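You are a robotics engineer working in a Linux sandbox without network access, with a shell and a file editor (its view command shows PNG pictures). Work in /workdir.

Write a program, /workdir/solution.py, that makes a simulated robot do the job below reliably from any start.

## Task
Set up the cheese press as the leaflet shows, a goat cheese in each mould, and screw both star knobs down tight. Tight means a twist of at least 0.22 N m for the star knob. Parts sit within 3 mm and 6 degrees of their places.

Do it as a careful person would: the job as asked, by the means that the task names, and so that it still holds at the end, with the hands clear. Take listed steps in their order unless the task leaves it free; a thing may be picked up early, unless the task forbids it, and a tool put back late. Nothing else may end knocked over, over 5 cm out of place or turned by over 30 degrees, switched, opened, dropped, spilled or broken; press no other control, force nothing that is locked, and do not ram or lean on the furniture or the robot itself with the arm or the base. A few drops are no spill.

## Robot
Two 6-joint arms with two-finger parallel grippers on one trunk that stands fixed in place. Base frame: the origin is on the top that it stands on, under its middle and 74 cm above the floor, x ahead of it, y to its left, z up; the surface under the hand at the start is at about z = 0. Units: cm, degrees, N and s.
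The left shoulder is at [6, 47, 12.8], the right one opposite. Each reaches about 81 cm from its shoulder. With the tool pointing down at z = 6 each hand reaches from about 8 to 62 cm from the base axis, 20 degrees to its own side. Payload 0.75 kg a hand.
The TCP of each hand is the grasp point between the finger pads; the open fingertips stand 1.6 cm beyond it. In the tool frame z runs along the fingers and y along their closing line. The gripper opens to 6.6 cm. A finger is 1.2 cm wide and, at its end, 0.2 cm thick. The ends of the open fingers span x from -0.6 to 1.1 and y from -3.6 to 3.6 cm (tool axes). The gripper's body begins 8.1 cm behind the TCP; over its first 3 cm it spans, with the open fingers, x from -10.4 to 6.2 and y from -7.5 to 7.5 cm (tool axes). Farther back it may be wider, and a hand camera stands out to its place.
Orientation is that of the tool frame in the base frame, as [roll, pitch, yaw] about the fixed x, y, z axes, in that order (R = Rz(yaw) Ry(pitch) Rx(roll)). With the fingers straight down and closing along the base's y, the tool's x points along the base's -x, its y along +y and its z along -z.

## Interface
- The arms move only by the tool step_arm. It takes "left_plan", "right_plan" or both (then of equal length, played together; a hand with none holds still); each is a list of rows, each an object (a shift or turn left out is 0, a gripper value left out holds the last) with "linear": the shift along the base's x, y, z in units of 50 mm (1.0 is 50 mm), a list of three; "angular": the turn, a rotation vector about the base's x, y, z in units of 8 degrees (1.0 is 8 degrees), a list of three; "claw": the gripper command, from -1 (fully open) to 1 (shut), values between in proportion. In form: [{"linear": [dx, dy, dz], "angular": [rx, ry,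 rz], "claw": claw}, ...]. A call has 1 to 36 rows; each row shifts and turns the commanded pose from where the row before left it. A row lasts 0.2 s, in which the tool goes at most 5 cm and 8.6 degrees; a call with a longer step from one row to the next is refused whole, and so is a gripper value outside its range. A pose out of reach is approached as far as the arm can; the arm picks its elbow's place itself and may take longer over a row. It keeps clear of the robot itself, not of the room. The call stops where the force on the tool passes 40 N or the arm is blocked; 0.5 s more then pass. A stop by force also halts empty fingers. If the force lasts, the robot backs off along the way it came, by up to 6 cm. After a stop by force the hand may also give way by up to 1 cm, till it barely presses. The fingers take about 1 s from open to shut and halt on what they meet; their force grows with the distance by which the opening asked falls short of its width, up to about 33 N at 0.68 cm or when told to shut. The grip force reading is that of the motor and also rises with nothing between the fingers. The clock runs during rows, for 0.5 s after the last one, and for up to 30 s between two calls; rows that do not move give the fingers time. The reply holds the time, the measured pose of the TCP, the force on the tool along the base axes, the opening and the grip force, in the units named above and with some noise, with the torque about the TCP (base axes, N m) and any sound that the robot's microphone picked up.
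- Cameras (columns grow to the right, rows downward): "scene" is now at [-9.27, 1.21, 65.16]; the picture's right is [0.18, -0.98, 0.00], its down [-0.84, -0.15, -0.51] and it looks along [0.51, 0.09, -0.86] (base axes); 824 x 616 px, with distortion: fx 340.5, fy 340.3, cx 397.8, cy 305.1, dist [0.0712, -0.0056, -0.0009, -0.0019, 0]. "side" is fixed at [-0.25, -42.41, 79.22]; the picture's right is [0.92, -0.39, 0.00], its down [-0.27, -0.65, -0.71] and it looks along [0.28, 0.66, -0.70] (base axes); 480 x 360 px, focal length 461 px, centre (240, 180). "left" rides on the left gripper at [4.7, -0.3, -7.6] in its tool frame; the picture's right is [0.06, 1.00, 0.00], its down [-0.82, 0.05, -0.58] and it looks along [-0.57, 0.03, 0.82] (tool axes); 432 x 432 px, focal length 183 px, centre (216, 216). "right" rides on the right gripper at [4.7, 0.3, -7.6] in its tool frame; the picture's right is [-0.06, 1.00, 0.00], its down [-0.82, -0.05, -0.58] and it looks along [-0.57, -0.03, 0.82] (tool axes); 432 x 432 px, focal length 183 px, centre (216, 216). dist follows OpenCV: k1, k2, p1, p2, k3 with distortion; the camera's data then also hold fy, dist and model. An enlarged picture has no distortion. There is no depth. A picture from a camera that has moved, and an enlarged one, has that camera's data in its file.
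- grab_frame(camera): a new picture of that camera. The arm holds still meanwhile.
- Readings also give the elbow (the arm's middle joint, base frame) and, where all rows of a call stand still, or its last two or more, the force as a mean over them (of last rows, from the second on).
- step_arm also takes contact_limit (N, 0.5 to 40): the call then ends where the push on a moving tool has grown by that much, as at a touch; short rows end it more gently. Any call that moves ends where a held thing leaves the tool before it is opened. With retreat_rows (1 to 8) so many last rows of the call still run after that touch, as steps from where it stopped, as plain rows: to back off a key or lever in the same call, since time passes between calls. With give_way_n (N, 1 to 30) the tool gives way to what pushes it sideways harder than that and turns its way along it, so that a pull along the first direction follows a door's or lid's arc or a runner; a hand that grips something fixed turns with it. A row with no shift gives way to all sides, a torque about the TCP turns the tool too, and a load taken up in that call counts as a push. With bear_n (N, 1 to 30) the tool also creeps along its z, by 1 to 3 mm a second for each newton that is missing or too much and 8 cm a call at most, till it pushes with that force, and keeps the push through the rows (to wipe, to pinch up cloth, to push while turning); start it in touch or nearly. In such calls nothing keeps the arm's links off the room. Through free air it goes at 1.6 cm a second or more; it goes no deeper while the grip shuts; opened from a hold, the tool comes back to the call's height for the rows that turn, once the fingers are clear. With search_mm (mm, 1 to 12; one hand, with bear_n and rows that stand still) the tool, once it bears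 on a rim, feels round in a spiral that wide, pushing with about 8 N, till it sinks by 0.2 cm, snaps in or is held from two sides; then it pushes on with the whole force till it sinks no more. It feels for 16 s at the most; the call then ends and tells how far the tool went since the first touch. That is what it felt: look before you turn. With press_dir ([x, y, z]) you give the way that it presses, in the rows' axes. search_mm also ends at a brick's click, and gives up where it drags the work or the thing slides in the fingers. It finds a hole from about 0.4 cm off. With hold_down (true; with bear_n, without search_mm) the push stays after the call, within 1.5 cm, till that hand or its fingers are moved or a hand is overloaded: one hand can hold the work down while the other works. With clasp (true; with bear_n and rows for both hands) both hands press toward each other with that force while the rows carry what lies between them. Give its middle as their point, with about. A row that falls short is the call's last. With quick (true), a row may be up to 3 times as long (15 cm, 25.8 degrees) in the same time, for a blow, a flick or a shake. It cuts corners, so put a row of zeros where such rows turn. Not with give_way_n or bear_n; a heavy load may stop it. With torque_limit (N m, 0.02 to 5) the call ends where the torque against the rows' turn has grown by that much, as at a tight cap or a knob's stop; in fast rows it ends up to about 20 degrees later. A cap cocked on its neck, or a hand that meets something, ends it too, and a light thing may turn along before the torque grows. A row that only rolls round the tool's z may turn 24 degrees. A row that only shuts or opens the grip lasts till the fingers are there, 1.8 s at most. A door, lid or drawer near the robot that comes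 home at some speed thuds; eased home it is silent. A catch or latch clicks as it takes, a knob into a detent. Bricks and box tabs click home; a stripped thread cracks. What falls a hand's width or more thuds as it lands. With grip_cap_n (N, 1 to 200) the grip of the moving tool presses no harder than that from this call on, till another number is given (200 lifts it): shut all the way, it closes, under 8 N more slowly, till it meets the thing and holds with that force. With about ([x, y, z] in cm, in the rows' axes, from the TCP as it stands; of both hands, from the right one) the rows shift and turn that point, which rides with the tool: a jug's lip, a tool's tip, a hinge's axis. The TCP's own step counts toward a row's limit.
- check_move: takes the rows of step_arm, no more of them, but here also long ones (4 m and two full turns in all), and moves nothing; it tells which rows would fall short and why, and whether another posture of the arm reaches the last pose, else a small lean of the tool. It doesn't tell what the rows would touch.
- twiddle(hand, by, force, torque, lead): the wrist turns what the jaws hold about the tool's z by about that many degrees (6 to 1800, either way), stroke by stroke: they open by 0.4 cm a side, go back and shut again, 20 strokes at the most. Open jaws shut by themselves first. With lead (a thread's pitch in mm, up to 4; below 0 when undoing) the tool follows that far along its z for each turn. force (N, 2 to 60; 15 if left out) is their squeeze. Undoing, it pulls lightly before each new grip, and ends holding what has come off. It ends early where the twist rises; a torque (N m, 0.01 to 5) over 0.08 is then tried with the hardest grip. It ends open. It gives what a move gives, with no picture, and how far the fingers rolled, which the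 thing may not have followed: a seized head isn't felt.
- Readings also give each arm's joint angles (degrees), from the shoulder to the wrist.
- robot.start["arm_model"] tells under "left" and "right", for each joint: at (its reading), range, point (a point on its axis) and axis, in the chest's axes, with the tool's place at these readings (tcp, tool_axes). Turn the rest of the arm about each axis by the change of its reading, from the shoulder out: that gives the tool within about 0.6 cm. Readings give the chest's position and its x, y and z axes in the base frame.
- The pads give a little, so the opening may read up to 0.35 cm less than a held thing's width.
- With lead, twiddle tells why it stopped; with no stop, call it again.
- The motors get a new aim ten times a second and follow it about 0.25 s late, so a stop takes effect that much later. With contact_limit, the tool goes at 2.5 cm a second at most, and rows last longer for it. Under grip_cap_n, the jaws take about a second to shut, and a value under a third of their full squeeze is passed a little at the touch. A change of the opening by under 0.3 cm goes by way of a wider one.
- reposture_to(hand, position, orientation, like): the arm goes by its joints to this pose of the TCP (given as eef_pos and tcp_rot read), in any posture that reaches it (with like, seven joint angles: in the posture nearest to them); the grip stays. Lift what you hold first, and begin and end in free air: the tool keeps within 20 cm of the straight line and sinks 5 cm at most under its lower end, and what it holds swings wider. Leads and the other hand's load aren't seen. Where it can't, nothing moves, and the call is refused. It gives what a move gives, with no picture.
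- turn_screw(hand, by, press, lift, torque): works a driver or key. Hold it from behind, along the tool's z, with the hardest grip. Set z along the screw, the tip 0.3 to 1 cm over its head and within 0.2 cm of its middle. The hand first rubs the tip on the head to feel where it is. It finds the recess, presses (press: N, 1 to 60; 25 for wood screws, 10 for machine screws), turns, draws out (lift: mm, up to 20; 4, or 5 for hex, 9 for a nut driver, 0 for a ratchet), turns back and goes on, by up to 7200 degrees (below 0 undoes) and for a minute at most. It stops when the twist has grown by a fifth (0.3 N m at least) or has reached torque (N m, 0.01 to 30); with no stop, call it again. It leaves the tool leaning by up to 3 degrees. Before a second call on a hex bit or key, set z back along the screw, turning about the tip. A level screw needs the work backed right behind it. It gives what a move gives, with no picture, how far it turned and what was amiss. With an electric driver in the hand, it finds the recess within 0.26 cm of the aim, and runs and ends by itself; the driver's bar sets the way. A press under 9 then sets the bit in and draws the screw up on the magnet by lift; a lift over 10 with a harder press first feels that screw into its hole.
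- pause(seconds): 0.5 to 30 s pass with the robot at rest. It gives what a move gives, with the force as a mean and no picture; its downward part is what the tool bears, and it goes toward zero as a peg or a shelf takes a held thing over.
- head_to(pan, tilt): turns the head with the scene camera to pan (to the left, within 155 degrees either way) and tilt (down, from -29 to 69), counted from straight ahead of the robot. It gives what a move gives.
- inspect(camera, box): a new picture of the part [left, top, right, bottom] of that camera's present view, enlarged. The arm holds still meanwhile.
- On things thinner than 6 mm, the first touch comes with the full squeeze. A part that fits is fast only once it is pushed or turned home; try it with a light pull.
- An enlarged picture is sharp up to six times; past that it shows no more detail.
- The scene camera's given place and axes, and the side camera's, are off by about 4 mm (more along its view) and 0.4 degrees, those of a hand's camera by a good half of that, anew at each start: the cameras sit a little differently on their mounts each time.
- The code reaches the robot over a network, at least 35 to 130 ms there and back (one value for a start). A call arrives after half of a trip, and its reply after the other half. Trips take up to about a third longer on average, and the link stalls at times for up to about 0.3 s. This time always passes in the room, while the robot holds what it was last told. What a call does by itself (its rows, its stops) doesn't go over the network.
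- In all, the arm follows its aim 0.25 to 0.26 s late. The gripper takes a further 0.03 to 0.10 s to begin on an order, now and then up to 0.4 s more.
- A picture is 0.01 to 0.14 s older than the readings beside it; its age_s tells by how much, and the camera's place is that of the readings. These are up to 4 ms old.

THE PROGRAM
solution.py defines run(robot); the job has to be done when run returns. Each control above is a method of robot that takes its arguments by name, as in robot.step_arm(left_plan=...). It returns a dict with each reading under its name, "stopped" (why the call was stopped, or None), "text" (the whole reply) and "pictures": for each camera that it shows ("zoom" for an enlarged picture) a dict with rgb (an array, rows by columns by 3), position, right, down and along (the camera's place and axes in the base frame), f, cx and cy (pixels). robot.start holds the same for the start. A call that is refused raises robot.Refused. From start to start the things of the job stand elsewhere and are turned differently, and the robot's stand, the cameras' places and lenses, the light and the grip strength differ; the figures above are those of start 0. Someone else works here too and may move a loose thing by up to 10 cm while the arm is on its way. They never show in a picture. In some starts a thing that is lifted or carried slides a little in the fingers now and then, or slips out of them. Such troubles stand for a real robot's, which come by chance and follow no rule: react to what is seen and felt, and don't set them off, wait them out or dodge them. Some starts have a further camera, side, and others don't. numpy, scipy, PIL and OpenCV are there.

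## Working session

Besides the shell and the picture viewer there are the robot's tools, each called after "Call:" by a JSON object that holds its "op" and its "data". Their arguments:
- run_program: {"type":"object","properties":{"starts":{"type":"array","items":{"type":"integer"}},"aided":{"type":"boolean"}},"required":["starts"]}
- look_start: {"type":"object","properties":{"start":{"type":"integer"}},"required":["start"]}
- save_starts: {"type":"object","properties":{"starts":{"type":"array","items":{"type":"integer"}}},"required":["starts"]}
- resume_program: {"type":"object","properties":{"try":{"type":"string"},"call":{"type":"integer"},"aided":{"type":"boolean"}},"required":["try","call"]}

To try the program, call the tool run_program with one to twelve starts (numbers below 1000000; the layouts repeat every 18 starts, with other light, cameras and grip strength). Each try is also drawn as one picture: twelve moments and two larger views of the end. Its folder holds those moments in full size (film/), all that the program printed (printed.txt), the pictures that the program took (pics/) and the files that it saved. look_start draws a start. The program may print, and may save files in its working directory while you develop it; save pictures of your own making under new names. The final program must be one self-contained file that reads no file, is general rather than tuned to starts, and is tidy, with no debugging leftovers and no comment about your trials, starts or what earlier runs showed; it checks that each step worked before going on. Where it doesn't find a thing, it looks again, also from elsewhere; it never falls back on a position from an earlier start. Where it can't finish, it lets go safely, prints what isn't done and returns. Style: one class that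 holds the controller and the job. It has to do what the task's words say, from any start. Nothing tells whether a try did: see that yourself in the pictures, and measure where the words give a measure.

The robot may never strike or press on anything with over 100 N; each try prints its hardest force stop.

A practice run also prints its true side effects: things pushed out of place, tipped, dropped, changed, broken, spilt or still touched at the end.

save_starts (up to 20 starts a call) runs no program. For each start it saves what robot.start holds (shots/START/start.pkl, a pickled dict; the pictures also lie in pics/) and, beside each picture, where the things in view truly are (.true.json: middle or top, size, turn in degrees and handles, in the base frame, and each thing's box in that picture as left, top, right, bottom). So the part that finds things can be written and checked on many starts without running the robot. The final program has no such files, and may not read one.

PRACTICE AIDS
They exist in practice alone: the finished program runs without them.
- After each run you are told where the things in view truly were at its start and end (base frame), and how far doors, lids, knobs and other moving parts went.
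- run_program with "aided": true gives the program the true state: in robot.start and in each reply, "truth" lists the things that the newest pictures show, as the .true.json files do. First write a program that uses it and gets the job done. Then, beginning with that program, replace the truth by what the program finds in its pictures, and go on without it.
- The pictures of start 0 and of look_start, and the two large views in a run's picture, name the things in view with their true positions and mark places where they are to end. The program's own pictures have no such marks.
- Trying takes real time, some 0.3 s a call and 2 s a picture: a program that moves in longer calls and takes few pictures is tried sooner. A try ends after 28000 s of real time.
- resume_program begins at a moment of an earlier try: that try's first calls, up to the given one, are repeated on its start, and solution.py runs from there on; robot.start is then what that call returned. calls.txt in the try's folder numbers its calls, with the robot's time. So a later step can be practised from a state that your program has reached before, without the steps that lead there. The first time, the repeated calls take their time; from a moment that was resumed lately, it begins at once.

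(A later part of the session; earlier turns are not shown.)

```bash
cd /workdir && sed -n 420,800p src/c_job.py
```

```text
                arm.mount = mount
                self.look(arm)
            if arm.calibrated:
                return
        raise Mishap(f'the {arm.name} camera does not show the fingers and the parts clearly')

    def look_in_hand(self, arm, aim=None):
        """Corrects the held part's place in the fingers. It gives the views, without what the hand and the part cover."""
        views = self.hand_views(arm, aim)
        for view in views:
            mask_hand(view, arm.opening)
        if not arm.held:
            return views
        best = None
        for reach in (None, (0.7, 0, 1.2, 0, 8, 0), (1.4, 0, 1.6, 0, 30, 0)):
            part = new_part(arm.held.kind, inv(arm.grip))
            if reach:
                part.T = search(views[:1], [part], [part], reach, np.array([PAD_X, 0, 1]), 2000, 4)[0] @ part.T
            fit(views, [(part, spread((0.2, 0.05, 0.2), (0.7, 3, 0.5)))], [part])
            if not best or part.score > best.score + 0.08:
                best = part
            if reach and best.score > 0.6:
                break
        self.log('    in hand', gap(inv(arm.grip), best.T), round(best.score, 2), round(best.shown))  # DBG
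        self.draw(views, [best])  # DBG
        if best.score > 0.5:
            arm.grip = inv(best.T)
            arm.held.T = true_pose(arm) @ best.T
        if best.score < 0.6:
            self.step(arm, [{}] * 3)
        for view in views:
            cover(view, clouds_of([new_part(best.kind, inv(arm.grip))]))
        return views

    def place_camera(self, view, expected, marks, wide):
        """Fits the view's camera to the parts that it shows; gives the share of the outlines found, and the pose."""
        view.T, others = expected.T, self.standing()
        reach = (0, 0, 0, 8, 8, 8) if wide else (0.9, 0.9, 0.6, 0, 0, 0)
        view.T = inv(search([view], marks, others, reach, view.T[:3, 3], 4000 if wide else 800, 3)[0]) @ view.T
        fit([view], [(p, FIXED) for p in marks], others, expected.doubt, (7, 5, 4, 3)[not wide:], gap(expected.T, view.T))
        return share_found(marks), view.T

    def look(self, arm, focus=None, aim=None):
        """Looks with the hand's camera: corrects the hand's pose, the held part's and those of the parts near by."""
        views = self.look_in_hand(arm, aim)
        expected, others = expect(arm, arm.mount), self.standing()
        view, marks = views[0], []
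        view.T = expected.T
        for part in others:
            part.score = part.shown = 0.0
            near = norm(part.T[:3, 3] - view.T[:3, 3]) < 22 + 12 * np.abs(SHAPES[part.kind][0].rim).max()
            if part is not focus and part.state != 'stray' and near and len(outline(view, part, others).P) > 5:
                marks.append(part)
        firm = marks + [focus] * bool(focus and focus.state != 'stray')
        trials = [self.place_camera(view, expected, firm, not arm.calibrated)]
        if trials[0][0] < 0.45 and len(firm) > 2:
            trials.append(self.place_camera(view, expected, firm, arm.calibrated))
        camera = max(trials, key=lambda trial: trial[0])[1]
        for view in views:
            view.T = camera
        before = [(p, p.T) for p in marks + [focus] * bool(focus)]
        doubts = [(p, on_table(p.kind, {'loose': 0.12, 'set': 0.03, 'anchor': 0}[p.state])) for p in marks]
        if focus and focus.state == 'stray':
            fit_freely(views, focus, others, 0.5)
            doubts.append((focus, spread(0.2, 2)))
        elif focus:
            settle_on(views[:1], focus, others, 1.0 if focus.state == 'loose' else 0.2, 4)
            doubts.append((focus, on_table(focus.kind, 0.3)))
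        doubt = fit(views, doubts, others, expected.doubt, (4, 3, 2), gap(expected.T, camera))[0]
        trusted = share_found(firm) > (0.3 if arm.calibrated else 0.5) or bool(focus and focus.score > 0.7)
        self.log('   look' if trusted else '   NOLOOK', arm.name, gap(expected.T @ inv(arm.mount), views[0].T @ inv(arm.mount)), [round(t[0], 2) for t in trials], *[gap(T, p.T) for p, T in before if p is focus], ' '.join('%s%s:%.2f' % ('*' * (p is focus), p.kind[:3], p.score) for p, _ in before[::-1] if p.shown > 10))  # DBG
        self.draw(views, [p for p, _ in before])  # DBG
        for part, T in before:
            if not trusted or part.score < 0.45 or (part is not focus and norm((T - camera)[:2, 3]) > 16):
                part.T = T
        if trusted:
            learn(arm, expected, views[0].T, doubt)
            arm.calibrated = True
        if arm.held:
            arm.held.T = true_pose(arm) @ inv(arm.grip)
        return views

    def hover(self, place):
        """Takes the hand that has the easiest way there over a place, and gives its arm; None if neither gets there."""
        ways = []
        for arm, turn, lean in itertools.product(self.arms, range(-90, 91, 30), (0, 20, 35)):
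            x, y, _ = place - arm.shoulder
            tool = facing_down(place, np.degrees(np.arctan2(y, x)) + turn) @ pose(turn=(0, -lean, 0)) @ pose((0, 0, -7))
            rise = lifts(put(tool, hand_points(OPEN))[None], self.obstacles(), 1.5)[0]
            tool = shifted(tool, (0, 0, rise))
            ways.append((strain(arm, tool, 2) + rise / 3 + (lean / 20) ** 2, arm, tool))
        for cost, arm, tool in sorted(ways, key=lambda way: way[0]):
            if cost < 99 and posture_at(arm, tool) is not None:
                self.ready(arm)
                self.set_gape(arm, OPEN)
                self.travel(arm, tool)
                return arm
        return None

    def examine(self, arm, part):
        """Tells from a close look whether a stray part sits in an open slot, stands on the table or lies otherwise."""
        views = self.look(arm, part, put(part.T, (0, 0, 0.7 * height(part.kind))))
        if part.kind in REVERSIBLE and part.T[2, 2] < 0:
            part.T = overturned(part)
        others = [p for p in self.standing() if p is not part]
        marks = [(p, FIXED) for p in others if p.shown and p.score > 0.5]
        ground = new_part(part.kind, upright(part.T, part.T[:3, 3]))
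        stand(ground, others)
        places = [(slot, seat_of(slot)) for slot in self.open_slots() if slot.kind == part.kind and part.kind != 'knob']
        for slot, seat in places + [(None, ground.T)]:
            if norm((part.T - seat)[:3, 3] * (1, 1, 0.6)) > 1.5 or tilt_of(part.T) > 30:
                continue
            trials = [new_part(part.kind, T) for T in (seat, upright(part.T, (*part.T[:2, 3], seat[2, 3])))]
            for trial in trials:
                fit([Record(**vars(view)) for view in views], [(trial, on_table(part.kind, 0.15))] + marks,
                    others + [trial], spread(0.2, 0.3), (5, 4, 3, 2))
            trial = max(trials, key=lambda p: p.score)
            share = 0.7 if not slot else 0.5 if slot.mouth > 0.7 else 0.85
            self.log('  examine', part.kind, bool(slot), 'free %.2f dz %.2f tilt %.1f' % (part.score, part.T[2, 3] - seat[2, 3], tilt_of(part.T)), 'seated %.2f' % trial.score, (trial.T - seat)[:2, 3])  # DBG
            if trial.score > share * max(part.score, 0.6) and norm((trial.T - seat)[:2, 3]) < 0.6:
                part.T, part.state = trial.T, 'set' if slot else 'loose'
                if slot:
                    slot.part = part
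                return
        if part.score < 0.45:
            self.forget(part)
            raise Mishap(f'the {part.kind} is not where it was expected')
        part.checked = True

    def seek_at(self, kind, place, hint=None):
        """Looks from above a place, with a hand, for missing parts of a kind; the hint is what the head saw there."""
        arm = self.hover(place)
        self.forget(hint)
        if arm:
            views = self.look(arm)
            cover(views[0], clouds_of(self.fixtures))
            self.find_missing(views, [kind], [hint.T] if hint else [])

    def seek(self, kind):
        """Looks for a part that is missing or was only glimpsed: where that was, in the open slots, and all around."""
        for hint in self.glimpsed(kind):
            self.seek_at(kind, middle_of(hint), hint)
        for slot in self.open_slots():
            if self.missing()[kind]:
                self.seek_at(kind, put(seat_of(slot), (0, 0, height(kind))))
        if self.missing()[kind]:
            for arm in self.arms:
                self.park(arm)
            self.find_missing(self.head_views(OUTER_AIMS), [kind])
        for place in np.array(SEARCH_PLACES, float):
            if self.missing()[kind]:
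                self.seek_at(kind, place)
        for part in self.glimpsed(kind):
            arm = self.hover(middle_of(part))
            if arm:
                self.examine(arm, part)
        if self.missing()[kind] or self.glimpsed(kind):
            raise Mishap(f'a {kind} is not to be found')

    # ------------------------------------------------------------ choosing a way

    def stance(self, arm, kind, T, grip, rises, but):
        """The cost and the pose of the best way to face a part at T with this grip; the hand must also reach above it."""
        level = 0 if kind in SYMMETRY else np.degrees(np.arctan2(T[2, 1], T[2, 0]))
        facings = [T @ pose(turn=(0, 0, level + a)) for a in range(0, 360, SYMMETRY.get(kind, 15))]
        facings = [F for F in facings if tilt_of(F @ grip) > 130 and abs((F @ grip)[2, 1]) < 0.45]
        tools = [F @ grip for F in facings]
        costs = np.array([strain(arm, tool, rises[-1]) + (max(148 - tilt_of(tool), 0) / 9) ** 2 for tool in tools])
        near = [p for p in self.obstacles(but) if beside(p, T[:3, 3])[0].min() < 24]
        if (costs < 99).any():
            hand = hand_points(gape_for(kind))
            points = np.array([put(tool, hand) for tool in tools]) + (0, 0, rises[0])
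            room = clearances(points, near)
            costs += (np.maximum(2 - room, 0) ** 2).sum(0) + 99 * (room.min(0) < 0.28) + 99 * (points[..., 2].min(1) < 0)
            for failed in self.failures:
                costs += [3 * (norm(gap(failed, tool) / (3, 3, 3, 6, 6, 6)) < 1) for tool in tools]
        for k in np.argsort(costs):
            if costs[k] < 99:
                postures = [posture_at(arm, shifted(tools[k], (0, 0, z))) for z in rises]
                if all(q is not None for q in postures) and not lifts(forearm(arm, postures[0])[None], near, 0.3)[0]:
                    return costs[k], facings[k]
        return np.inf, T

    def stance_at(self, arm, slot, grip):
        """The cost and the pose of the best way to set a part that is held with this grip into the slot."""
        seat, kind = seat_of(slot), slot.kind
        tip = np.eye(4) if slot.on else tipped(kind, grip)
        but = [p for p in self.parts if p.kind == kind and p.state == 'stray' and not arm.held]
        but += [slot.on.part] if slot.on and kind == 'cheese' else []
        cost, facing = self.stance(arm, kind, seat, tip @ grip, (drop_for(slot, grip), slot.mouth + 3.5), but)
        if slot.on and kind == 'knob':
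            return np.inf if askew(grip) else cost, pose(seat[:3, 3], (0, 0, straight_yaw(arm, seat[:3, 3]) + SWEEP))
        return cost, facing @ tip

    def choose(self, parts, slot):
        """The easiest way to bring one of the parts to the slot."""
        best = Record(cost=np.inf)
        for arm in self.arms:
            if arm.held is parts[0]:
                return Record(cost=self.stance_at(arm, slot, arm.grip)[0], arm=arm, slot=slot)
        poses = [(p, p.T) for p in parts] + [(p, overturned(p)) for p in parts if p.kind in REVERSIBLE and tilt_of(p.T) > 60]
        grips = grips_for(slot.kind, not slot.on, any(tilt_of(p.T) > 15 for p in parts))
        for arm, (cost, grip) in itertools.product(self.arms, grips):
            if cost < best.cost:
                cost += self.stance_at(arm, slot, grip)[0]
            for part, T in poses:
                if cost < best.cost:
                    more, facing = self.stance(arm, part.kind, T, grip, (0, height(part.kind) / 2 + 4), [part])
                    if cost + more < best.cost:
                        best = Record(cost=cost + more, arm=arm, slot=slot, part=part, facing=facing, grip=grip)
        return best

    def free_spots(self, kind):
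        """Slots on the bare table: first those with much room and near to both arms."""
        length, width = SHAPES[kind][0].half or (0, SHAPES[kind][0].r)
        turns = [pose(turn=(0, 0, yaw)) for yaw in range(0, 180, 30 if length else 180)]
        spine = np.outer(np.linspace(-length, length, int(length) + 1), (1, 0, 0))
        places = TABLE[::6, ::6].reshape(-1, 3)
        points = places[:, None, None] + np.array([put(T, spine) for T in turns])
        room = np.min([beside(p, points)[0].min((0, 3)) for p in self.obstacles()], 0) - width
        far = np.max([np.linalg.norm((places - arm.shoulder)[:, :2], axis=1) for arm in self.arms], 0)
        remote = 0.3 * np.maximum(far - 53, 0) + np.maximum(15 - np.linalg.norm(places, axis=1), 0)
        costs = np.maximum(5 - room, 0) + 99 * (room < 1.2) + remote[:, None]
        for _ in range(10):
            k, turn = np.unravel_index(costs.argmin(), costs.shape)
            if costs[k, turn] < 99:
                yield new_slot(kind, None, shifted(turns[turn], places[k]), 0, 0.03)
            costs[np.linalg.norm(places - places[k], axis=1) < 4] = 99

    def plan(self, slot):
        """The next move toward filling a slot: straight there, or to a free spot from where the way is easier."""
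        for state in ('held', 'stray', 'loose'):
            parts = [p for p in self.parts if p.kind == slot.kind and p.state == state]
            if parts:
                break
        best = self.choose(parts, slot)
        handicap = 2 if state == 'loose' and slot.kind not in LONG else 8
        for spot in self.free_spots(slot.kind) if best.cost > handicap + 3 else ():
            way = self.choose(parts, spot)
            if way.cost + handicap < best.cost:
                way.cost = max(way.cost, self.choose([new_part(slot.kind, spot.T)], slot).cost) + handicap
                best = min(best, way, key=lambda way: way.cost)
            if best.cost < handicap + 3:
                break
        if best.cost == np.inf:
            for part in parts:
                part.checked = False
            raise Mishap(f'no {slot.kind} can be brought to its place')
        self.log('plan', slot.kind, state, best.arm.name, 'cost %.1f' % best.cost, *([best.facing[:2, 3], 'yaw %.0f' % yaw_of(best.facing), best.grip[:3, 2]] if state != 'held' else []), '' if best.slot.on else best.slot.T[:2, 3])  # DBG
        return best

    # ------------------------------------------------------------ handling

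    def pick(self, arm, part, grip):
        kind, rise, expected = part.kind, rise_for(part, grip), middle_of(part)
        self.failures.append(part.T @ grip)
        self.travel(arm, shifted(part.T @ grip, (0, 0, rise + 3)))
        self.set_gape(arm, gape_for(kind))
        for z, aim in ((rise + 3, None), (rise, expected)):
            self.steer(arm, shifted(part.T @ grip, (0, 0, z)), 0.7 if aim is None else 0.2)
            self.look(arm, part, aim)
            if part.score < (0.7 if kind in LONG and part.state == 'loose' else 0.5) or norm(middle_of(part) - expected) > 0.9:
                part.state, part.checked = 'stray', False
                self.failures.pop()
                raise Mishap(f'the {kind} is not where it was')
        part.T = shifted(part.T, (0, 0, max(-lowest(part), 0)))
        self.steer(arm, shifted(part.T @ grip, (0, 0, rise)), 0.08)
        if self.lower(arm, part.T @ grip, 0.6) > 0.3:
            raise Mishap(f'the fingers did not get down beside the {kind}')
        self.steer(arm, part.T @ grip, 0.1)
        off = put(inv(part.T @ grip), true_pose(arm)[:3, 3])
        if not self.grab(arm, kind, SQUEEZE[kind]):
            raise Mishap(f'the fingers did not close on the {kind}')
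        self.failures.pop()
        arm.held, arm.grip, part.state = part, grip @ pose(off * (1, 0, 1)), 'held'
        self.rise(arm, 2.5)
        self.look_in_hand(arm, middle_of(part))

    def sink(self, arm, goal, pace):
        """Lowers the held part to a pose. It gives the height that its foot has left, also where it gave in the fingers."""
        self.lower(arm, goal @ arm.grip, pace)
        self.look_in_hand(arm, middle_of(arm.held))
        solid = SHAPES[arm.held.kind][0]
        foot = np.c_[solid.rim * (1, bool(solid.r)), np.zeros(len(solid.rim))]
        return (put(arm.held.T, foot) - put(goal, foot))[:, 2].max()

    def put_down(self, arm, slot):
        """Brings the held part over the slot and lowers it in."""
        kind, grip = slot.kind, arm.grip
        cost, facing = self.stance_at(arm, slot, grip)
        if cost == np.inf:
            raise Mishap(f'there is no room to set the {kind} down')
        turn = inv(seat_of(slot)) @ facing

        def part_at(z, offer=(0, 0, 0)):
            return seat_of(slot) @ pose((*offer[:2], z), (0, 0, offer[2])) @ turn
        self.travel(arm, part_at(slot.mouth + 3.5) @ arm.grip)
        self.look(arm)
        for offer in OFFERS:
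            self.steer(arm, part_at(slot.mouth + 3.3) @ arm.grip, 0.2 if kind in LONG else 0.12)
            self.look(arm, aim=None if kind in LONG else put(seat_of(slot), (0, 0, slot.mouth + 1.5)))
            if norm(gap(grip, arm.grip)[3:]) > 7 or (slot.on and kind == 'knob' and askew(arm.grip)):
                raise Mishap(f'the {kind} has turned in the fingers')
            if slot.on and kind in LONG:
                self.look_from_head(arm)
                self.steer(arm, part_at(slot.mouth + 0.7) @ arm.grip, 0.15)
                self.look_from_head(arm)
            elif slot.on and share_found(self.press_parts()) < 0.35:
                raise Mishap('the press is not where it was')
            self.steer(arm, part_at(slot.mouth + 0.35, offer) @ arm.grip, 0.05)
            if slot.on and kind == 'knob':
                left = self.lower(arm, part_at(slot.drop) @ arm.grip, 0.25)
                self.log('  knob on the rod, left %.2f' % left)  # DBG
                return
            z, pace = slot.mouth - 0.8, 0.25
            while True:
                end = drop_for(slot, arm.grip)
                left = self.sink(arm, part_at(max(z, end), offer), pace)
                self.log('  sunk' if left <= 0.33 else '  BLOCKED', kind, offer, 'z %.1f left %.2f' % (max(z, end), left))  # DBG
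                if left > 0.33 or z <= end:
                    break
                z, pace = z - 2.4, 0.6
            if left <= 0.33 or not slot.on or max(z, end) + left < min(slot.mouth - 0.5, end + 0.9):
                return
            self.rise(arm, slot.mouth + 1.5 - max(z, end))
        raise Mishap(f'the {kind} did not go into its place')

    def release(self, arm, slot):
        """Lets go of the held part in a slot, and checks that it sits there."""
        part, seat = arm.held, seat_of(slot)
        arm.held, part.state, part.checked = None, 'stray', False
        self.set_gape(arm, gape_for(part.kind))
        part.T = upright(part.T, (*part.T[:2, 3], seat[2, 3]))
        top = seat[2, 3] + max(height(part.kind), slot.mouth)
        self.rise(arm, top + 2.8 - fingertips(true_pose(arm), part.kind)[:, 2].min())
        self.examine(arm, part)
        if part.state == 'stray':
            raise Mishap(f'the {part.kind} does not sit in its place')

    def fill(self, slot):
        """Does the next move toward filling the slot."""
        if (self.glimpsed(slot.kind) or self.missing()[slot.kind]) and not any(arm.held for arm in self.arms):
            self.seek(slot.kind)
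            return
        way = self.plan(slot)
        self.ready(way.arm)
        if not way.arm.held:
            way.part.T = way.facing
            self.pick(way.arm, way.part, way.grip)
            self.trouble(way)  # DBG
        self.put_down(way.arm, way.slot)
        if way.slot.on and slot.kind == 'knob':
            self.start_thread(way.arm, slot)
            return
        self.release(way.arm, way.slot)
        if way.slot.on and slot.kind == 'bar':
            self.survey()

    # ------------------------------------------------------------ the knobs

    def roll(self, arm, end, pace=23, **options):
        """Rolls the wrist alone toward the end of its clockwise (1) or anticlockwise (-1) sweep; tells whether it went freely."""
        axis = chain(arm, arm.q + arm.lead - play_of(arm, arm.q)[1])[1][5]
        by = -np.sign(axis[2]) * end * SWEEP - arm.q[5]
        n = int(abs(by) / pace) + 1
        before = true_pose(arm)  # DBG
        free = self.step(arm, [{'angular': (axis * by / n / 8).tolist()}] * min(n, 36), **options)
        self.log('    roll', arm.name, 'by %.0f to %.1f' % (by, arm.q[5]), (true_pose(arm) - before)[:3, 3], true_pose(arm)[:3, 2], self.robot.last[arm.name + '_contact_force'], self.robot.last[arm.name + '_torque'], arm.opening)  # DBG
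        return free

    def knob_grip(self, arm, knob):
        """The hand's pose on the knob that is nearest to its present one."""
        facing = yaw_of(true_pose(arm) @ inv(grip_of('knob', 0)))
        return pose(knob.T[:3, 3], (0, 0, facing + wrap(yaw_of(knob.T) - facing, 60))) @ grip_of('knob', 0)

    def screw(self, arm, slot, knob, pace):
        """Turns the knob in the fingers by one sweep of the wrist, or till it is tight; tells whether it went freely."""
        start, yaw = arm.q[5], yaw_of(knob.T)
        free = self.roll(arm, 1, pace, torque_limit=TIGHT)
        angle = abs(arm.q[5] - start)
        slot.turns += angle / 360
```

```bash
cd /workdir && sed -n 800,1300p src/c_job.py
```

```text
        slot.turns += angle / 360
        slot.T[2, 3] = ROD_TOP - min(slot.turns, 7) * PITCH
        knob.T = pose((*knob.T[:2, 3], slot.T[2, 3]), (0, 0, yaw - angle))
        return free

    def take_knob(self, arm, slot):
        """Grips a knob on its rod."""
        self.steer(arm, self.knob_grip(arm, slot.part), 0.1)
        if not self.grab(arm, 'knob', 33):
            if arm.opening < 2:
                self.forget(slot.part)
                slot.part, slot.turns, slot.stops, slot.T[2, 3] = None, 0.0, 0, ROD_TOP
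            raise Mishap('the fingers did not close on the knob')

    def wind_back(self, arm, knob):
        """Opens the fingers around a knob, rolls back for the next sweep and looks where the knob is."""
        self.set_gape(arm, gape_for('knob'))
        self.roll(arm, -0.8)
        self.look(arm, knob, middle_of(knob))

    def start_thread(self, arm, slot):
        """Turns the knob that rests on its rod till the thread holds it."""
        knob = arm.held
        if not self.screw(arm, slot, knob, 12):
            self.roll(arm, -1)
            slot.turns, slot.T[2, 3] = 0.0, ROD_TOP
            raise Mishap('the knob does not take the thread')
        knob.T = upright(knob.T, seat_of(slot)[:3, 3])
        arm.held, knob.state, slot.part = None, 'set', knob
        self.wind_back(arm, knob)
        self.take_knob(arm, slot)
        self.screw(arm, slot, knob, 23)
        self.wind_back(arm, knob)
        self.rise(arm, 3)

    def tighten(self):
        """Screws both knobs down by turns. Each hand holds its knob while the other turns, so the press stays put."""
        pairs = list(zip(self.arms, sorted(self.slots[-2:], key=lambda slot: -seat_of(slot)[1, 3])))
        for arm, slot in pairs:
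            knob = slot.part
            facing = pose(knob.T[:3, 3], (0, 0, straight_yaw(arm, knob.T[:3, 3]) + 0.8 * SWEEP))
            self.travel(arm, shifted(facing @ grip_of('knob', 0), (0, 0, 3)))
            self.wind_back(arm, knob)
            self.steer(arm, shifted(self.knob_grip(arm, knob), (0, 0, 2)), 0.1)
        while any(slot.stops < 2 for _, slot in pairs):
            self.checkpoint('tighten')  # DBG
            for arm, slot in pairs:
                self.take_knob(arm, slot)
            for arm, slot in pairs:
                if slot.stops < 2:
                    free = self.screw(arm, slot, slot.part, 3 if slot.stops else 12 if slot.turns > 4.7 else 23)
                    slot.stops = 0 if free or arm.twist < 0.8 * TIGHT else slot.stops + 1
                    self.log('  knob', arm.name, 'turns %.2f' % slot.turns, slot.stops, arm.twist)  # DBG
                    if slot.turns > 12 or not (free or slot.stops):
                        raise Mishap('a knob does not come tight')
            for arm, _ in pairs:
                self.set_gape(arm, gape_for('knob'))
            for arm, slot in pairs:
                if any(slot.stops < 2 for _, slot in pairs):
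                    self.wind_back(arm, slot.part)

    # ------------------------------------------------------------ the whole

    def get_clear(self):
        """Lets go of what is gripped but not carried, and lifts the hands straight off their work."""
        self.note(self.robot.pause(seconds=2))
        for arm in self.arms:
            if arm.shut and not arm.held:
                self.set_gape(arm, arm.opening + 1.4)
        for arm in self.arms:
            if norm(true_pose(arm)[:3, 3] - PARK[arm.name]) > 4:
                self.rise(arm, np.clip(ROD_TOP + 5 - true_pose(arm)[2, 3], 3, 7))

    def advance(self, troubled):
        """Does the next piece of the job; after a mishap, it first takes stock."""
        if troubled:
            self.get_clear()
        if not self.parts:
            self.find_press()
        elif troubled:
            self.survey()
        self.checkpoint((self.open_slots() or [Record(kind='tighten')])[0].kind)  # DBG
        if self.open_slots():
            self.fill(self.open_slots()[0])
        else:
            self.tighten()

    def withdraw(self):
        """Sets down what a hand still holds, and takes both hands clear."""
        self.get_clear()
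        for arm in self.arms:
            for spot in self.free_spots(arm.held.kind) if arm.held else ():
                if arm.held and self.stance_at(arm, spot, arm.grip)[0] < np.inf:
                    self.put_down(arm, spot)
                    self.release(arm, spot)
            self.park(arm)

    def attempt(self, action, *arguments):
        """Tells whether an action went through without a mishap."""
        try:
            action(*arguments)
        except (Mishap, self.robot.Refused) as mishap:
            self.log('MISHAP', mishap)  # DBG
            print(f'Trouble: {mishap}.')
            return False
        return True

    def work(self):
        fewest, idle, fine = np.inf, 0, True
        while self.left_to_do() and idle < PATIENCE:
            fine = self.attempt(self.advance, not fine)
            idle = 0 if len(self.left_to_do()) < fewest else idle + 1
            fewest = min(fewest, len(self.left_to_do()))
        if not any(self.attempt(self.withdraw) for _ in range(3)):
            print('Not done: the hands are not clear.')
        for item in self.left_to_do():
            print(f'Not done: {item}.')


def run(robot):
    CheesePress(robot).work()
```

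```bash
cd /workdir && cat src/a_vision.py
```

```text
"""Sets up the cheese press: plate, moulds, cheeses, followers, bar, collars, springs, collars and knobs.

The parts are found by fitting their outlines to the pictures. The same fits tell where each hand truly is
and how a part lies in the fingers. Lengths are in cm, angles in degrees; a pose is a 4 x 4 matrix.
"""
import itertools
from types import SimpleNamespace as Record

import cv2
import numpy as np
from scipy.linalg import block_diag
from scipy.spatial.transform import Rotation

# ---------------------------------------------------------------- poses


def pose(place=(0, 0, 0), turn=(0, 0, 0)):
    """The pose with this origin and rotation vector."""
    T = np.eye(4)
    T[:3, :3] = cv2.Rodrigues(np.radians(np.array(turn, float)))[0]
    T[:3, 3] = place
    return T


def inv(T):
    return np.linalg.inv(T)


def put(T, points):
    return np.asarray(points, float) @ T[:3, :3].T + T[:3, 3]


def shifted(T, step):
    return pose(step) @ T


def moved(T, step, about=None):
    """T after a shift step[:3] and a turn step[3:] about its own origin or a given point."""
    about = T[:3, 3] if about is None else about
    return pose(about + step[:3], step[3:]) @ pose(-about) @ T


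def gap(A, B):
    """The shift and turn that take A to B."""
    return np.r_[B[:3, 3] - A[:3, 3], Rotation.from_matrix(B[:3, :3] @ A[:3, :3].T).as_rotvec(degrees=True)]


def norm(v):
    return float(np.linalg.norm(v))


def yaw_of(T):
    return float(np.degrees(np.arctan2(T[1, 0], T[0, 0])))


def tilt_of(T):
    return float(np.degrees(np.arccos(np.clip(T[2, 2], -1, 1))))


def upright(T, place):
    """The pose at this place that stands upright and faces the way that T does."""
    return pose(place, (0, 0, yaw_of(T)))


def wrap(angle, period=360):
    return (angle + period / 2) % period - period / 2


# ---------------------------------------------------------------- the shapes of the parts


def prism(rim, z0, z1, bevel, **more):
    """An upright solid with this outline. Its edges are drawn a little inside where they are rounded."""
    along = np.roll(rim, -1, 0) - np.roll(rim, 1, 0)
    along /= np.linalg.norm(along, axis=1, keepdims=True)
    fields = dict(bore=0, sign=1, lines=True, feet=True, creases=True, solid=True, weight=1.0)
    return Record(rim=rim, out=along[:, ::-1] * [1, -1], z0=z0, z1=z1, inset=0.29 * bevel, **{**fields, **more})


def disc(r, z0, z1, x=0.0, bevel=0.0, lobe=0.0, **more):
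    a = np.linspace(0, 2 * np.pi, 72 if lobe else int(np.clip(24 * r, 24, 56)), endpoint=False)
    radius = r + lobe * np.cos(6 * a)
    rim = np.c_[x + radius * np.cos(a), radius * np.sin(a)]
    return prism(rim, z0, z1, bevel, **{'x': x, 'r': r, 'half': None, 'lines': not lobe, **more})


def block(hx, hy, z0, z1, x=0.0, bevel=0.0, **more):
    u = np.linspace(-1, 1, max(5, int(2.2 * hx)) + 2)[1:-1] * hx
    v = np.linspace(-1, 1, max(5, int(3.0 * hy)) + 2)[1:-1] * hy
    sides = [np.c_[u, 0 * u - hy], np.c_[0 * v + hx, v], np.c_[-u, 0 * u + hy], np.c_[0 * v - hx, -v]]
    solid = prism(np.vstack(sides) + [x, 0], z0, z1, bevel, x=x, r=None, half=(hx, hy), lines=False, **more)
    solid.out = np.vstack([np.tile(n, (len(s), 1)) for s, n in zip(sides, [(0, -1), (1, 0), (0, 1), (-1, 0)])])
    return solid


def ring(r, z, x=0.0, **more):
    """The rim of a hole or a face: an edge without a solid."""
    return disc(r, z, z, x, solid=False, lines=False, feet=False, **{'sign': 0, **more})


def flat(corners, z):
    """A chain of edges at the height z, drawn with its solid on the left."""
    sides = [np.linspace(a, b, int(3 * norm(np.subtract(b, a))) + 9)[1:-1] for a, b in zip(corners, corners[1:])]
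    chain = prism(np.vstack(sides), z, z, 0, x=0, r=None, solid=False, lines=False, feet=False)
    chain.out = np.vstack([np.tile((s[1] - s[0])[::-1] * [1, -1] / norm(s[1] - s[0]), (len(s), 1)) for s in sides])
    return chain


BASE_TOP, ROD_X, ROD_TOP, POCKET_X, OPEN = 2.35, 13.5, 18.6, 6.6, 6.6
STAIRS = [*range(13), 14, 16, 19, 23, 28]
SHAPES = {
    'base': [block(16, 5.5, 0, BASE_TOP, bevel=0.28, creases=False)]
    + [disc(0.385, 3.0, 16.2, s * ROD_X, sign=0, feet=False, creases=False, weight=0.3) for s in (-1, 1)]
    + [disc(0.385, 16.2, ROD_TOP - 0.1, s * ROD_X, sign=0, feet=False, creases=False) for s in (-1, 1)],
    'plate': [block(11, 3.1, 0, 1.08)] + [ring(2.66, 1.08, k * POCKET_X) for k in (-1, 0, 1)]
    + [block(0.25, 1.4, 1.0, 3.0, s * 10.75, bevel=0.1, feet=False, weight=0.0) for s in (-1, 1)],
    'mould': [disc(2.6, 0, 5.6, bore=2.4, sign=0, bevel=0.05, creases=False), ring(2.37, 5.6, sign=1)],
    'cheese': [disc(2.15, 0, 3.8, bevel=0.2, sign=0)],
    'follower': [disc(2.25, 0, 0.75, bevel=0.15, creases=False), disc(0.85, 0.75, 4, bevel=0.1, feet=False, sign=0, weight=0.4)],
    'bar': [block(15.5, 1.7, 0, 1.56)] + [ring(0.46, 1.56, s * ROD_X, weight=1.6) for s in (-1, 1)],
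    'collar': [disc(1.39, 0, 0.75, bevel=0.05, creases=False), ring(0.45, 0.75)],
    'spring': [disc(0.88, 0, 3.5, bevel=0.15, creases=False), ring(0.58, 3.4)],
    'knob': [disc(1.75, 1.35, 2.22, lobe=0.19, bevel=0.1, creases=False), disc(0.8, 0, 1.3, weight=0.0)],
    'board': [block(12.5, 4.28, 0, 1.12, bevel=0.3, creases=False)],
    'turret': [disc(11, 0, 2.5, weight=0.0), disc(6.5, 2.5, 16, weight=0.0)],
    'trunk': [disc(5, 0, 4, weight=0.0), disc(2.5, 4, 13, weight=0.0)],
    'leaflet': [block(10, 22, 0, z1, 9.7 + 0.5 * z0, weight=0.0) for z0, z1 in zip(STAIRS, STAIRS[1:])],
    'sheet': [flat([(12, 21), (0, 21), (0, -21), (12, -21)], 0)],
    'fingers': [flat([(1.25, 0.35), (0.85, 1.55), (-0.2, 1.55), (-0.9, -3.1)], s * OPEN / 2) for s in (-1, 1)],
}
# The mix of log red, green and blue in which a part stands out, and the contrast that makes a clear edge.
TINTS = {
    'base': ((1, -0.6, -0.4), 0.10), 'bar': ((1, -0.6, -0.4), 0.10), 'plate': ((-1, 0.8, 0.2), 0.25),
    'mould': ((-0.3, -0.4, -0.3), 0.12), 'cheese': ((1, 0.3, -1), 0.2), 'follower': ((0.4, 0.6, -1), 0.3),
    'collar': ((-0.4, -0.4, -0.2), 0.2), 'knob': ((-0.4, -0.4, -0.2), 0.2), 'spring': ((1, -1, 0), 0.3),
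    'board': ((-1, 0, 1), 0.3), 'sheet': ((-0.3, 0.3, 0.7), 0.1), 'fingers': ((-0.4, -0.4, -0.2), 0.3),
}
LONG, REVERSIBLE = ('plate', 'bar'), ('cheese', 'bar', 'collar', 'spring')
SYMMETRY = {'base': 180, 'plate': 180, 'bar': 180, 'board': 180, 'knob': 60}


def new_part(kind, T, state='loose'):
    """A part is loose where it stands on the table or the board, and stray where it lies in any other way."""
    return Record(kind=kind, T=T, state=state, score=0.0, shown=0.0, checked=False)


def height(kind):
    return max(s.z1 for s in SHAPES[kind])


def middle_of(part):
    return put(part.T, (0, 0, height(part.kind) / 2))


def overturned(part):
    """The pose of a part with its foot and top exchanged."""
    return part.T @ pose((0, 0, height(part.kind)), (180, 0, 0))


def rims(solid):
    return np.vstack([np.c_[solid.rim, np.full(len(solid.rim), z)] for z in (solid.z0, solid.z1)])


def edges_of(part, eye):
    """Points on the edges that face the eye: place, tangent, outward direction, sign and weight of each."""
    eye = put(inv(part.T), eye)
    rows = []

    def add(points, tangent, out, sign, weight, keep):
        n = len(points)
        rows.append(np.c_[points, np.broadcast_to(tangent, (n, 3)), np.broadcast_to(out, (n, 3)),
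                          np.broadcast_to(sign, n), np.broadcast_to(weight, n)][keep])

    for s in SHAPES[part.kind]:
        if not s.weight:
            continue
        n = len(s.rim)
        facing = ((eye[:2] - s.rim) * s.out).sum(1) > 0
        tangent = np.c_[-s.out[:, 1], s.out[:, 0], np.zeros(n)]
        for z, up in ((s.z1, 1), (s.z0, -1))[:1 + s.feet]:
            face = (eye[2] - z) * up > 0
            points = np.c_[s.rim - s.inset * s.out, np.full(n, z - up * s.inset)]
            if not s.solid:
                add(points, tangent, np.c_[s.out, np.zeros(n)], s.sign, s.weight, np.full(n, face or not s.r))
                continue
            out = np.c_[s.out, np.full(n, up)]
            add(points, tangent, out, s.sign, s.weight, facing != face)
            add(points, tangent, out, 0, 0.4 * s.weight, facing & face & s.creases)
        way = eye[:2] - (s.x, 0)
        if s.lines and norm(way) > 1.05 * s.r:
            z = np.linspace(s.z0, s.z1, int(np.clip(5 * (s.z1 - s.z0), 3, 14)) + 2)[1:-1]
            for side in (-1, 1):
                a = np.arctan2(way[1], way[0]) + side * np.arccos(s.r / norm(way))
                out = np.array([np.cos(a), np.sin(a), 0])
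                add(np.outer(z, (0, 0, 1)) + s.r * out + (s.x, 0, 0), (0, 0, 1), out, s.sign, s.weight, z == z)
    E = np.vstack(rows)
    R = part.T[:3, :3]
    return np.c_[put(part.T, E[:, :3]), E[:, 3:6] @ R.T, E[:, 6:9] @ R.T, E[:, 9:]]


def hides(part, points, eye, margin):
    """Which of the points the part, grown by the margin, hides from the eye."""
    back = inv(part.T)
    P = put(back, points)
    D = put(back, eye) - P
    D[np.abs(D) < 1e-6] = 1e-6
    hidden = np.zeros(len(P), bool)
    for s in SHAPES[part.kind]:
        if not s.solid:
            continue
        Q = P - (s.x, 0, 0)
        slack = margin - s.inset
        spans = [(2, s.z0 - min(slack, 0), s.z1 + min(slack, 0))]
        if s.half:
            spans += [(k, -s.half[k] - slack, s.half[k] + slack) for k in (0, 1)]
        t0, t1 = np.zeros(len(P)), np.ones(len(P))
        for k, low, high in spans:
            a, b = (low - Q[:, k]) / D[:, k], (high - Q[:, k]) / D[:, k]
            t0, t1 = np.maximum(t0, np.minimum(a, b)), np.minimum(t1, np.maximum(a, b))
        hit = t0 < t1
        if s.r:
            def off(t):
                return np.hypot(Q[:, 0] + t * D[:, 0], Q[:, 1] + t * D[:, 1])
            nearest = -(Q[:, :2] * D[:, :2]).sum(1) / (D[:, :2] ** 2).sum(1)
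            hit &= (off(np.clip(nearest, t0, t1)) < s.r + slack) & (np.maximum(off(t0), off(t1)) > s.bore - slack)
        hidden |= hit
    return hidden


# ---------------------------------------------------------------- pictures


def new_view(picture):
    """A picture with its camera; the pose's axes are the picture's right, its down and the line of sight."""
    u, _, vt = np.linalg.svd(np.array([picture['right'], picture['down'], picture['along']], float).T)
    T = pose(picture['position'])
    T[:3, :3] = u @ vt
    rgb = cv2.GaussianBlur(np.asarray(picture['rgb'], np.float32), (0, 0), 0.8)
    return Record(T=T, f=picture['f'], centre=np.array([picture['cx'], picture['cy']]) - 0.5, rgb=rgb,
                  log=np.log(rgb + 12), free=np.ones(rgb.shape[:2], np.uint8))


def project(view, points):
    q = (np.asarray(points, float) - view.T[:3, 3]) @ view.T[:3, :3]
    return q[..., :2] / np.maximum(q[..., 2:], 0.1) * view.f + view.centre


def on_level(view, pixels, z):
    """Where the lines of sight of these pixels meet the height z."""
    pixels = np.asarray(pixels, float)
    rays = np.concatenate([(pixels - view.centre) / view.f, np.ones(pixels.shape[:-1] + (1,))], -1) @ view.T[:3, :3].T
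    return view.T[:3, 3] + rays * ((z - view.T[2, 3]) / np.minimum(rays[..., 2:], -1e-3))


def sample(image, pixels):
    """The image's values at a two-dimensional array of places."""
    pixels = np.clip(pixels, -9, 9999).astype(np.float32)
    return cv2.remap(image, pixels[..., 0], pixels[..., 1], cv2.INTER_LINEAR, borderMode=cv2.BORDER_REPLICATE)


def in_view(view, pixels, border=3):
    h, w = view.free.shape
    u, v = np.rint(np.clip(pixels, -9, 9999)).astype(int).T
    inside = (u >= border) & (u < w - border) & (v >= border) & (v < h - border)
    return (inside & (view.free[np.clip(v, 0, h - 1), np.clip(u, 0, w - 1)] > 0)).T


def outline(view, part, others=()):
    """The edge points of a part that the view shows, with their pixels and outward normals in the picture."""
    eye = view.T[:3, 3]
    E = edges_of(part, eye)
    E = E[in_view(view, project(view, E[:, :3])) & ((E[:, :3] - eye) @ view.T[:3, 2] > 1)]
    for other in others:
        if len(E):
            E = E[~hides(other, E[:, :3], eye, -0.04 if other is part else 0.12)]
    P = E[:, :3]
    uv = project(view, P)
    along = project(view, P + 0.01 * E[:, 3:6]) - uv
    n = along[:, ::-1] * [1, -1] / (np.linalg.norm(along, axis=1, keepdims=True) + 1e-9)
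    n *= np.where(((project(view, P + 0.01 * E[:, 6:9]) - uv) * n).sum(1) < 0, -1, 1)[:, None]
    return Record(P=P, uv=uv, n=n, sign=E[:, 9], weight=E[:, 10])


def contrast(view, kind, line, at, width):
    """How clear an edge there is at each of the places tried for each point of the outline: up to 1."""
    mix, clear = TINTS[kind]
    step = sample(view.log, at - width * line.n[:, None]) - sample(view.log, at + width * line.n[:, None])
    signed = np.clip(step @ np.float32(mix) / clear, -0.5, 1)
    step = np.abs(step)
    any_way = np.minimum(np.maximum(np.maximum(step[..., 0], step[..., 1]), step[..., 2]) / 0.16, 1) * 1.3 - 0.3
    return np.where(line.sign[:, None] > 0, signed, any_way) * in_view(view, at, 0)


def search(views, parts, others, reach, about, budget=500, leads=1):
    """The common motion of the parts, within reach in each of six ways, that lays them best on the views' edges.

    It goes from coarse to fine, follows so many leads, and gives the motion as a pose and the outlines' match there.
    """
    lines = [(view, p.kind, outline(view, p, others)) for view in views for p in parts]
    stride = 1 + sum(len(line.P) for *_, line in lines) // 300
    lines = [(view, kind, Record(**{k: v[::stride] for k, v in vars(line).items()}))
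             for view, kind, line in lines if len(line.P) > 3]
    length = max(sum(line.weight.sum() for *_, line in lines), 12)
    ways = np.flatnonzero(reach)

    def refine(motion, reach, leads):
        nudged = [moved(motion, 0.01 * np.eye(6)[k], about) for k in ways]
        flows = []
        for view, _, line in lines:
            line.uv = project(view, put(motion, line.P))
            flows.append(np.stack([project(view, put(T, line.P)) - line.uv for T in nudged], 1) * 100)
        pace = np.sqrt(np.median((np.vstack(flows) ** 2).sum(2), 0)) + 1e-6
        width = 1.3
        while np.prod(2 * np.ceil(reach * pace / width) + 1) > budget:
            width *= 1.15
        axes = [np.linspace(-r, r, 2 * int(np.ceil(r * p / width)) + 1) for r, p in zip(reach, pace)]
        steps = np.stack(np.meshgrid(*axes), -1).reshape(-1, len(ways))
        total = sum(line.weight @ contrast(view, kind, line, line.uv[:, None] + steps @ flow, max(1.5, 0.8 * width))
                    for (view, kind, line), flow in zip(lines, flows)) / length
        doubts, results = 0.02 * ((steps / reach) ** 2).sum(1), []
        for _ in range(leads if width > 1.6 else 1):
            k = (total - doubts).argmax()
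            result = moved(motion, steps[k] @ np.eye(6)[ways], about), float(total[k])
            if width > 1.6:
                result = refine(result[0], np.minimum(0.7 * reach, 1.4 * width / pace), 1)
            results.append((result[1] - doubts[k], result))
            doubts[(np.abs(steps - steps[k]) * pace < 1.6 * width).all(1)] = 9
        return max(results, key=lambda pair: pair[0])[1]
    return refine(np.eye(4), np.array(reach, float)[ways], leads) if lines else (np.eye(4), 0.0)


def nearest_edges(view, kind, line, reach):
    """For each point of the outline, how far along its normal the picture's edge lies, and how clear it is."""
    s = np.arange(-reach - 1.5, reach + 1.6, 0.5)
    at = line.uv[:, None] + s[:, None] * line.n[:, None]
    side = (line.n[:, ::-1] * [1, -1])[:, None]
    profile = (sample(view.rgb, at - side) + sample(view.rgb, at) + sample(view.rgb, at + side)) / 3
    slope = np.linalg.norm(profile[:, 3:-1] - profile[:, 1:-3], axis=2)
    log = np.log(profile + 12)
    step = log[:, :-6] - log[:, 6:]
    mix, clear = TINTS[kind]
    clarity = np.where(line.sign[:, None] > 0, step @ np.float32(mix) / clear, np.abs(step).max(2) / 0.12)
    a, b, c = slope[:, :-2], slope[:, 1:-1], slope[:, 2:]
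    merit = (b >= a) & (b >= c) & (clarity > 0.3)
    merit = merit * np.sqrt(b * np.clip(clarity, 0, 1.5)) * np.exp(-0.7 * (s[3:-3] / reach) ** 2)
    pick = np.arange(len(merit)), merit.argmax(1)
    a, b, c = a[pick], b[pick], c[pick]
    offset = s[3:-3][pick[1]] + np.clip(0.25 * (a - c) / np.minimum(a - 2 * b + c, -1e-3), -0.5, 0.5)
    return offset, np.clip(clarity[pick], 0, 1) * (merit[pick] > 0)


def spread(shift, turn):
    """The covariance of a pose with these standard deviations, each given for all three axes or for each one."""
    return np.diag(np.r_[np.broadcast_to(shift, 3), np.broadcast_to(turn, 3)].astype(float) ** 2)


FIXED = spread(0, 0)


def on_table(kind, shift):
    """The covariance of a part that stands on a level surface."""
    return spread((shift, shift, 0), (0, 0, (kind in SYMMETRY) * shift * (30 if kind == 'knob' else 5)))


def fit(views, parts, others=(), camera=FIXED, reaches=(4, 2.5, 2), off=()):
    """Moves parts, and the views' common camera, till the outlines lie on the pictures' edges.

    parts holds pairs of a part and its covariance; off tells how far the camera, and then each part, already is from
    where it was expected. Each part gets a score: the share of its outline that was found. The new covariance of
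    the camera and of each part is returned.
    """
    doubt = block_diag(camera, *(doubt for _, doubt in parts))
    free = np.diag(doubt) > 0
    prior = inv(doubt[np.ix_(free, free)])
    total = np.r_[off, np.zeros(len(free) - len(off))]
    for reach in reaches:
        A, residuals, sigmas, weights, owners, shown = [], [], [], [], [], []
        for view, (k, (part, _)) in itertools.product(views, enumerate(parts)):
            eye, R = view.T[:3, 3], view.T[:3, :3]
            line = outline(view, part, others)
            part.score = part.shown = 0.0
            if not len(line.P):
                continue
            offset, clarity = nearest_edges(view, part.kind, line, reach)
            q = (line.P - eye) @ R
            scale = view.f / q[:, 2]
            g = np.c_[line.n, -(line.n * q[:, :2]).sum(1) / q[:, 2]] * scale[:, None] @ R.T
            rows = np.zeros((len(g), len(free)))
            rows[:, :6] = -np.c_[g, np.radians(np.cross(line.P - eye, g))]
            rows[:, 6 * k + 6:6 * k + 12] = np.c_[g, np.radians(np.cross(line.P - part.T[:3, 3], g))]
            A.append(rows[:, free])
            residuals.append(offset)
            sigmas.append(np.hypot(0.35, 0.012 * scale))
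            weights.append(line.weight * clarity)
            shown.append(line.weight)
            owners.append(np.full(len(g), k))
        if not A:
            break
        A, (r, sigma, weight, owner, shown) = np.vstack(A), map(np.concatenate, (residuals, sigmas, weights, owners, shown))
        step = np.zeros(len(free))
        for softness in np.linspace(reach / 2, 0, 6) if free.any() else ():
            w = weight / (1 + ((r - A @ step[free]) / (1.3 * sigma + softness)) ** 2) ** 2 / (2 * sigma) ** 2
            doubt[np.ix_(free, free)] = left = inv((A.T * w) @ A + prior)
            step[free] = left @ (A.T @ (w * r) - prior @ total[free])
        total += step
        for view in views:
            view.T = moved(view.T, step[:6])
        found = np.minimum(2 * weight, shown) * (np.abs(r - A @ step[free]) < 0.3 + 1.5 * sigma)
        for k, (part, _) in enumerate(parts):
            part.T = moved(part.T, step[6 * k + 6:6 * k + 12])
            part.shown = float(shown[owner == k].sum())
            part.score = float(found[owner == k].sum() / max(part.shown, 12))
    return [doubt[k:k + 6, k:k + 6] for k in range(0, len(doubt), 6)]


def share_found(parts):
    """The share of these parts' outlines that their last fit found."""
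    return sum(p.score * p.shown for p in parts) / max(sum(p.shown for p in parts), 12)


def settle_on(views, part, others, reach, turn=0.0):
    """Slides and turns a standing part to where the views show it; gives the match of its outline."""
    turn = 30 if part.kind == 'knob' else turn * (part.kind in SYMMETRY)
    motion, match = search(views, [part], others, (reach, reach, 0, 0, 0, turn), part.T[:3, 3], 1500 if turn else 500)
    part.T = motion @ part.T
    return match


def fit_freely(views, part, others, reach):
    """Moves and tilts a part that may lie in any way to where the views show it."""
    turns = np.array((4, 4, 3)) if part.kind in LONG else 12 * (np.abs(part.T[:3, 2]) < 0.8)
    for ways in ((reach, reach, reach, 0, 0, 3 * (part.kind in LONG)), (0.3, 0.3, 0, *turns)):
        part.T = search(views, [part], others, ways, middle_of(part), 1500, 2)[0] @ part.T
    if part.kind == 'knob':
        spins = [new_part('knob', part.T @ pose(turn=(0, 0, a))) for a in range(0, 60, 10)]
        fit(views, [(spin, FIXED) for spin in spins], [p for p in others if p is not part], reaches=(2,))
        part.T = max(spins, key=lambda spin: spin.score).T
    fit(views, [(part, spread(0.3, turns.max() / 3))], others, reaches=(5, 4, 3, 2))
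```

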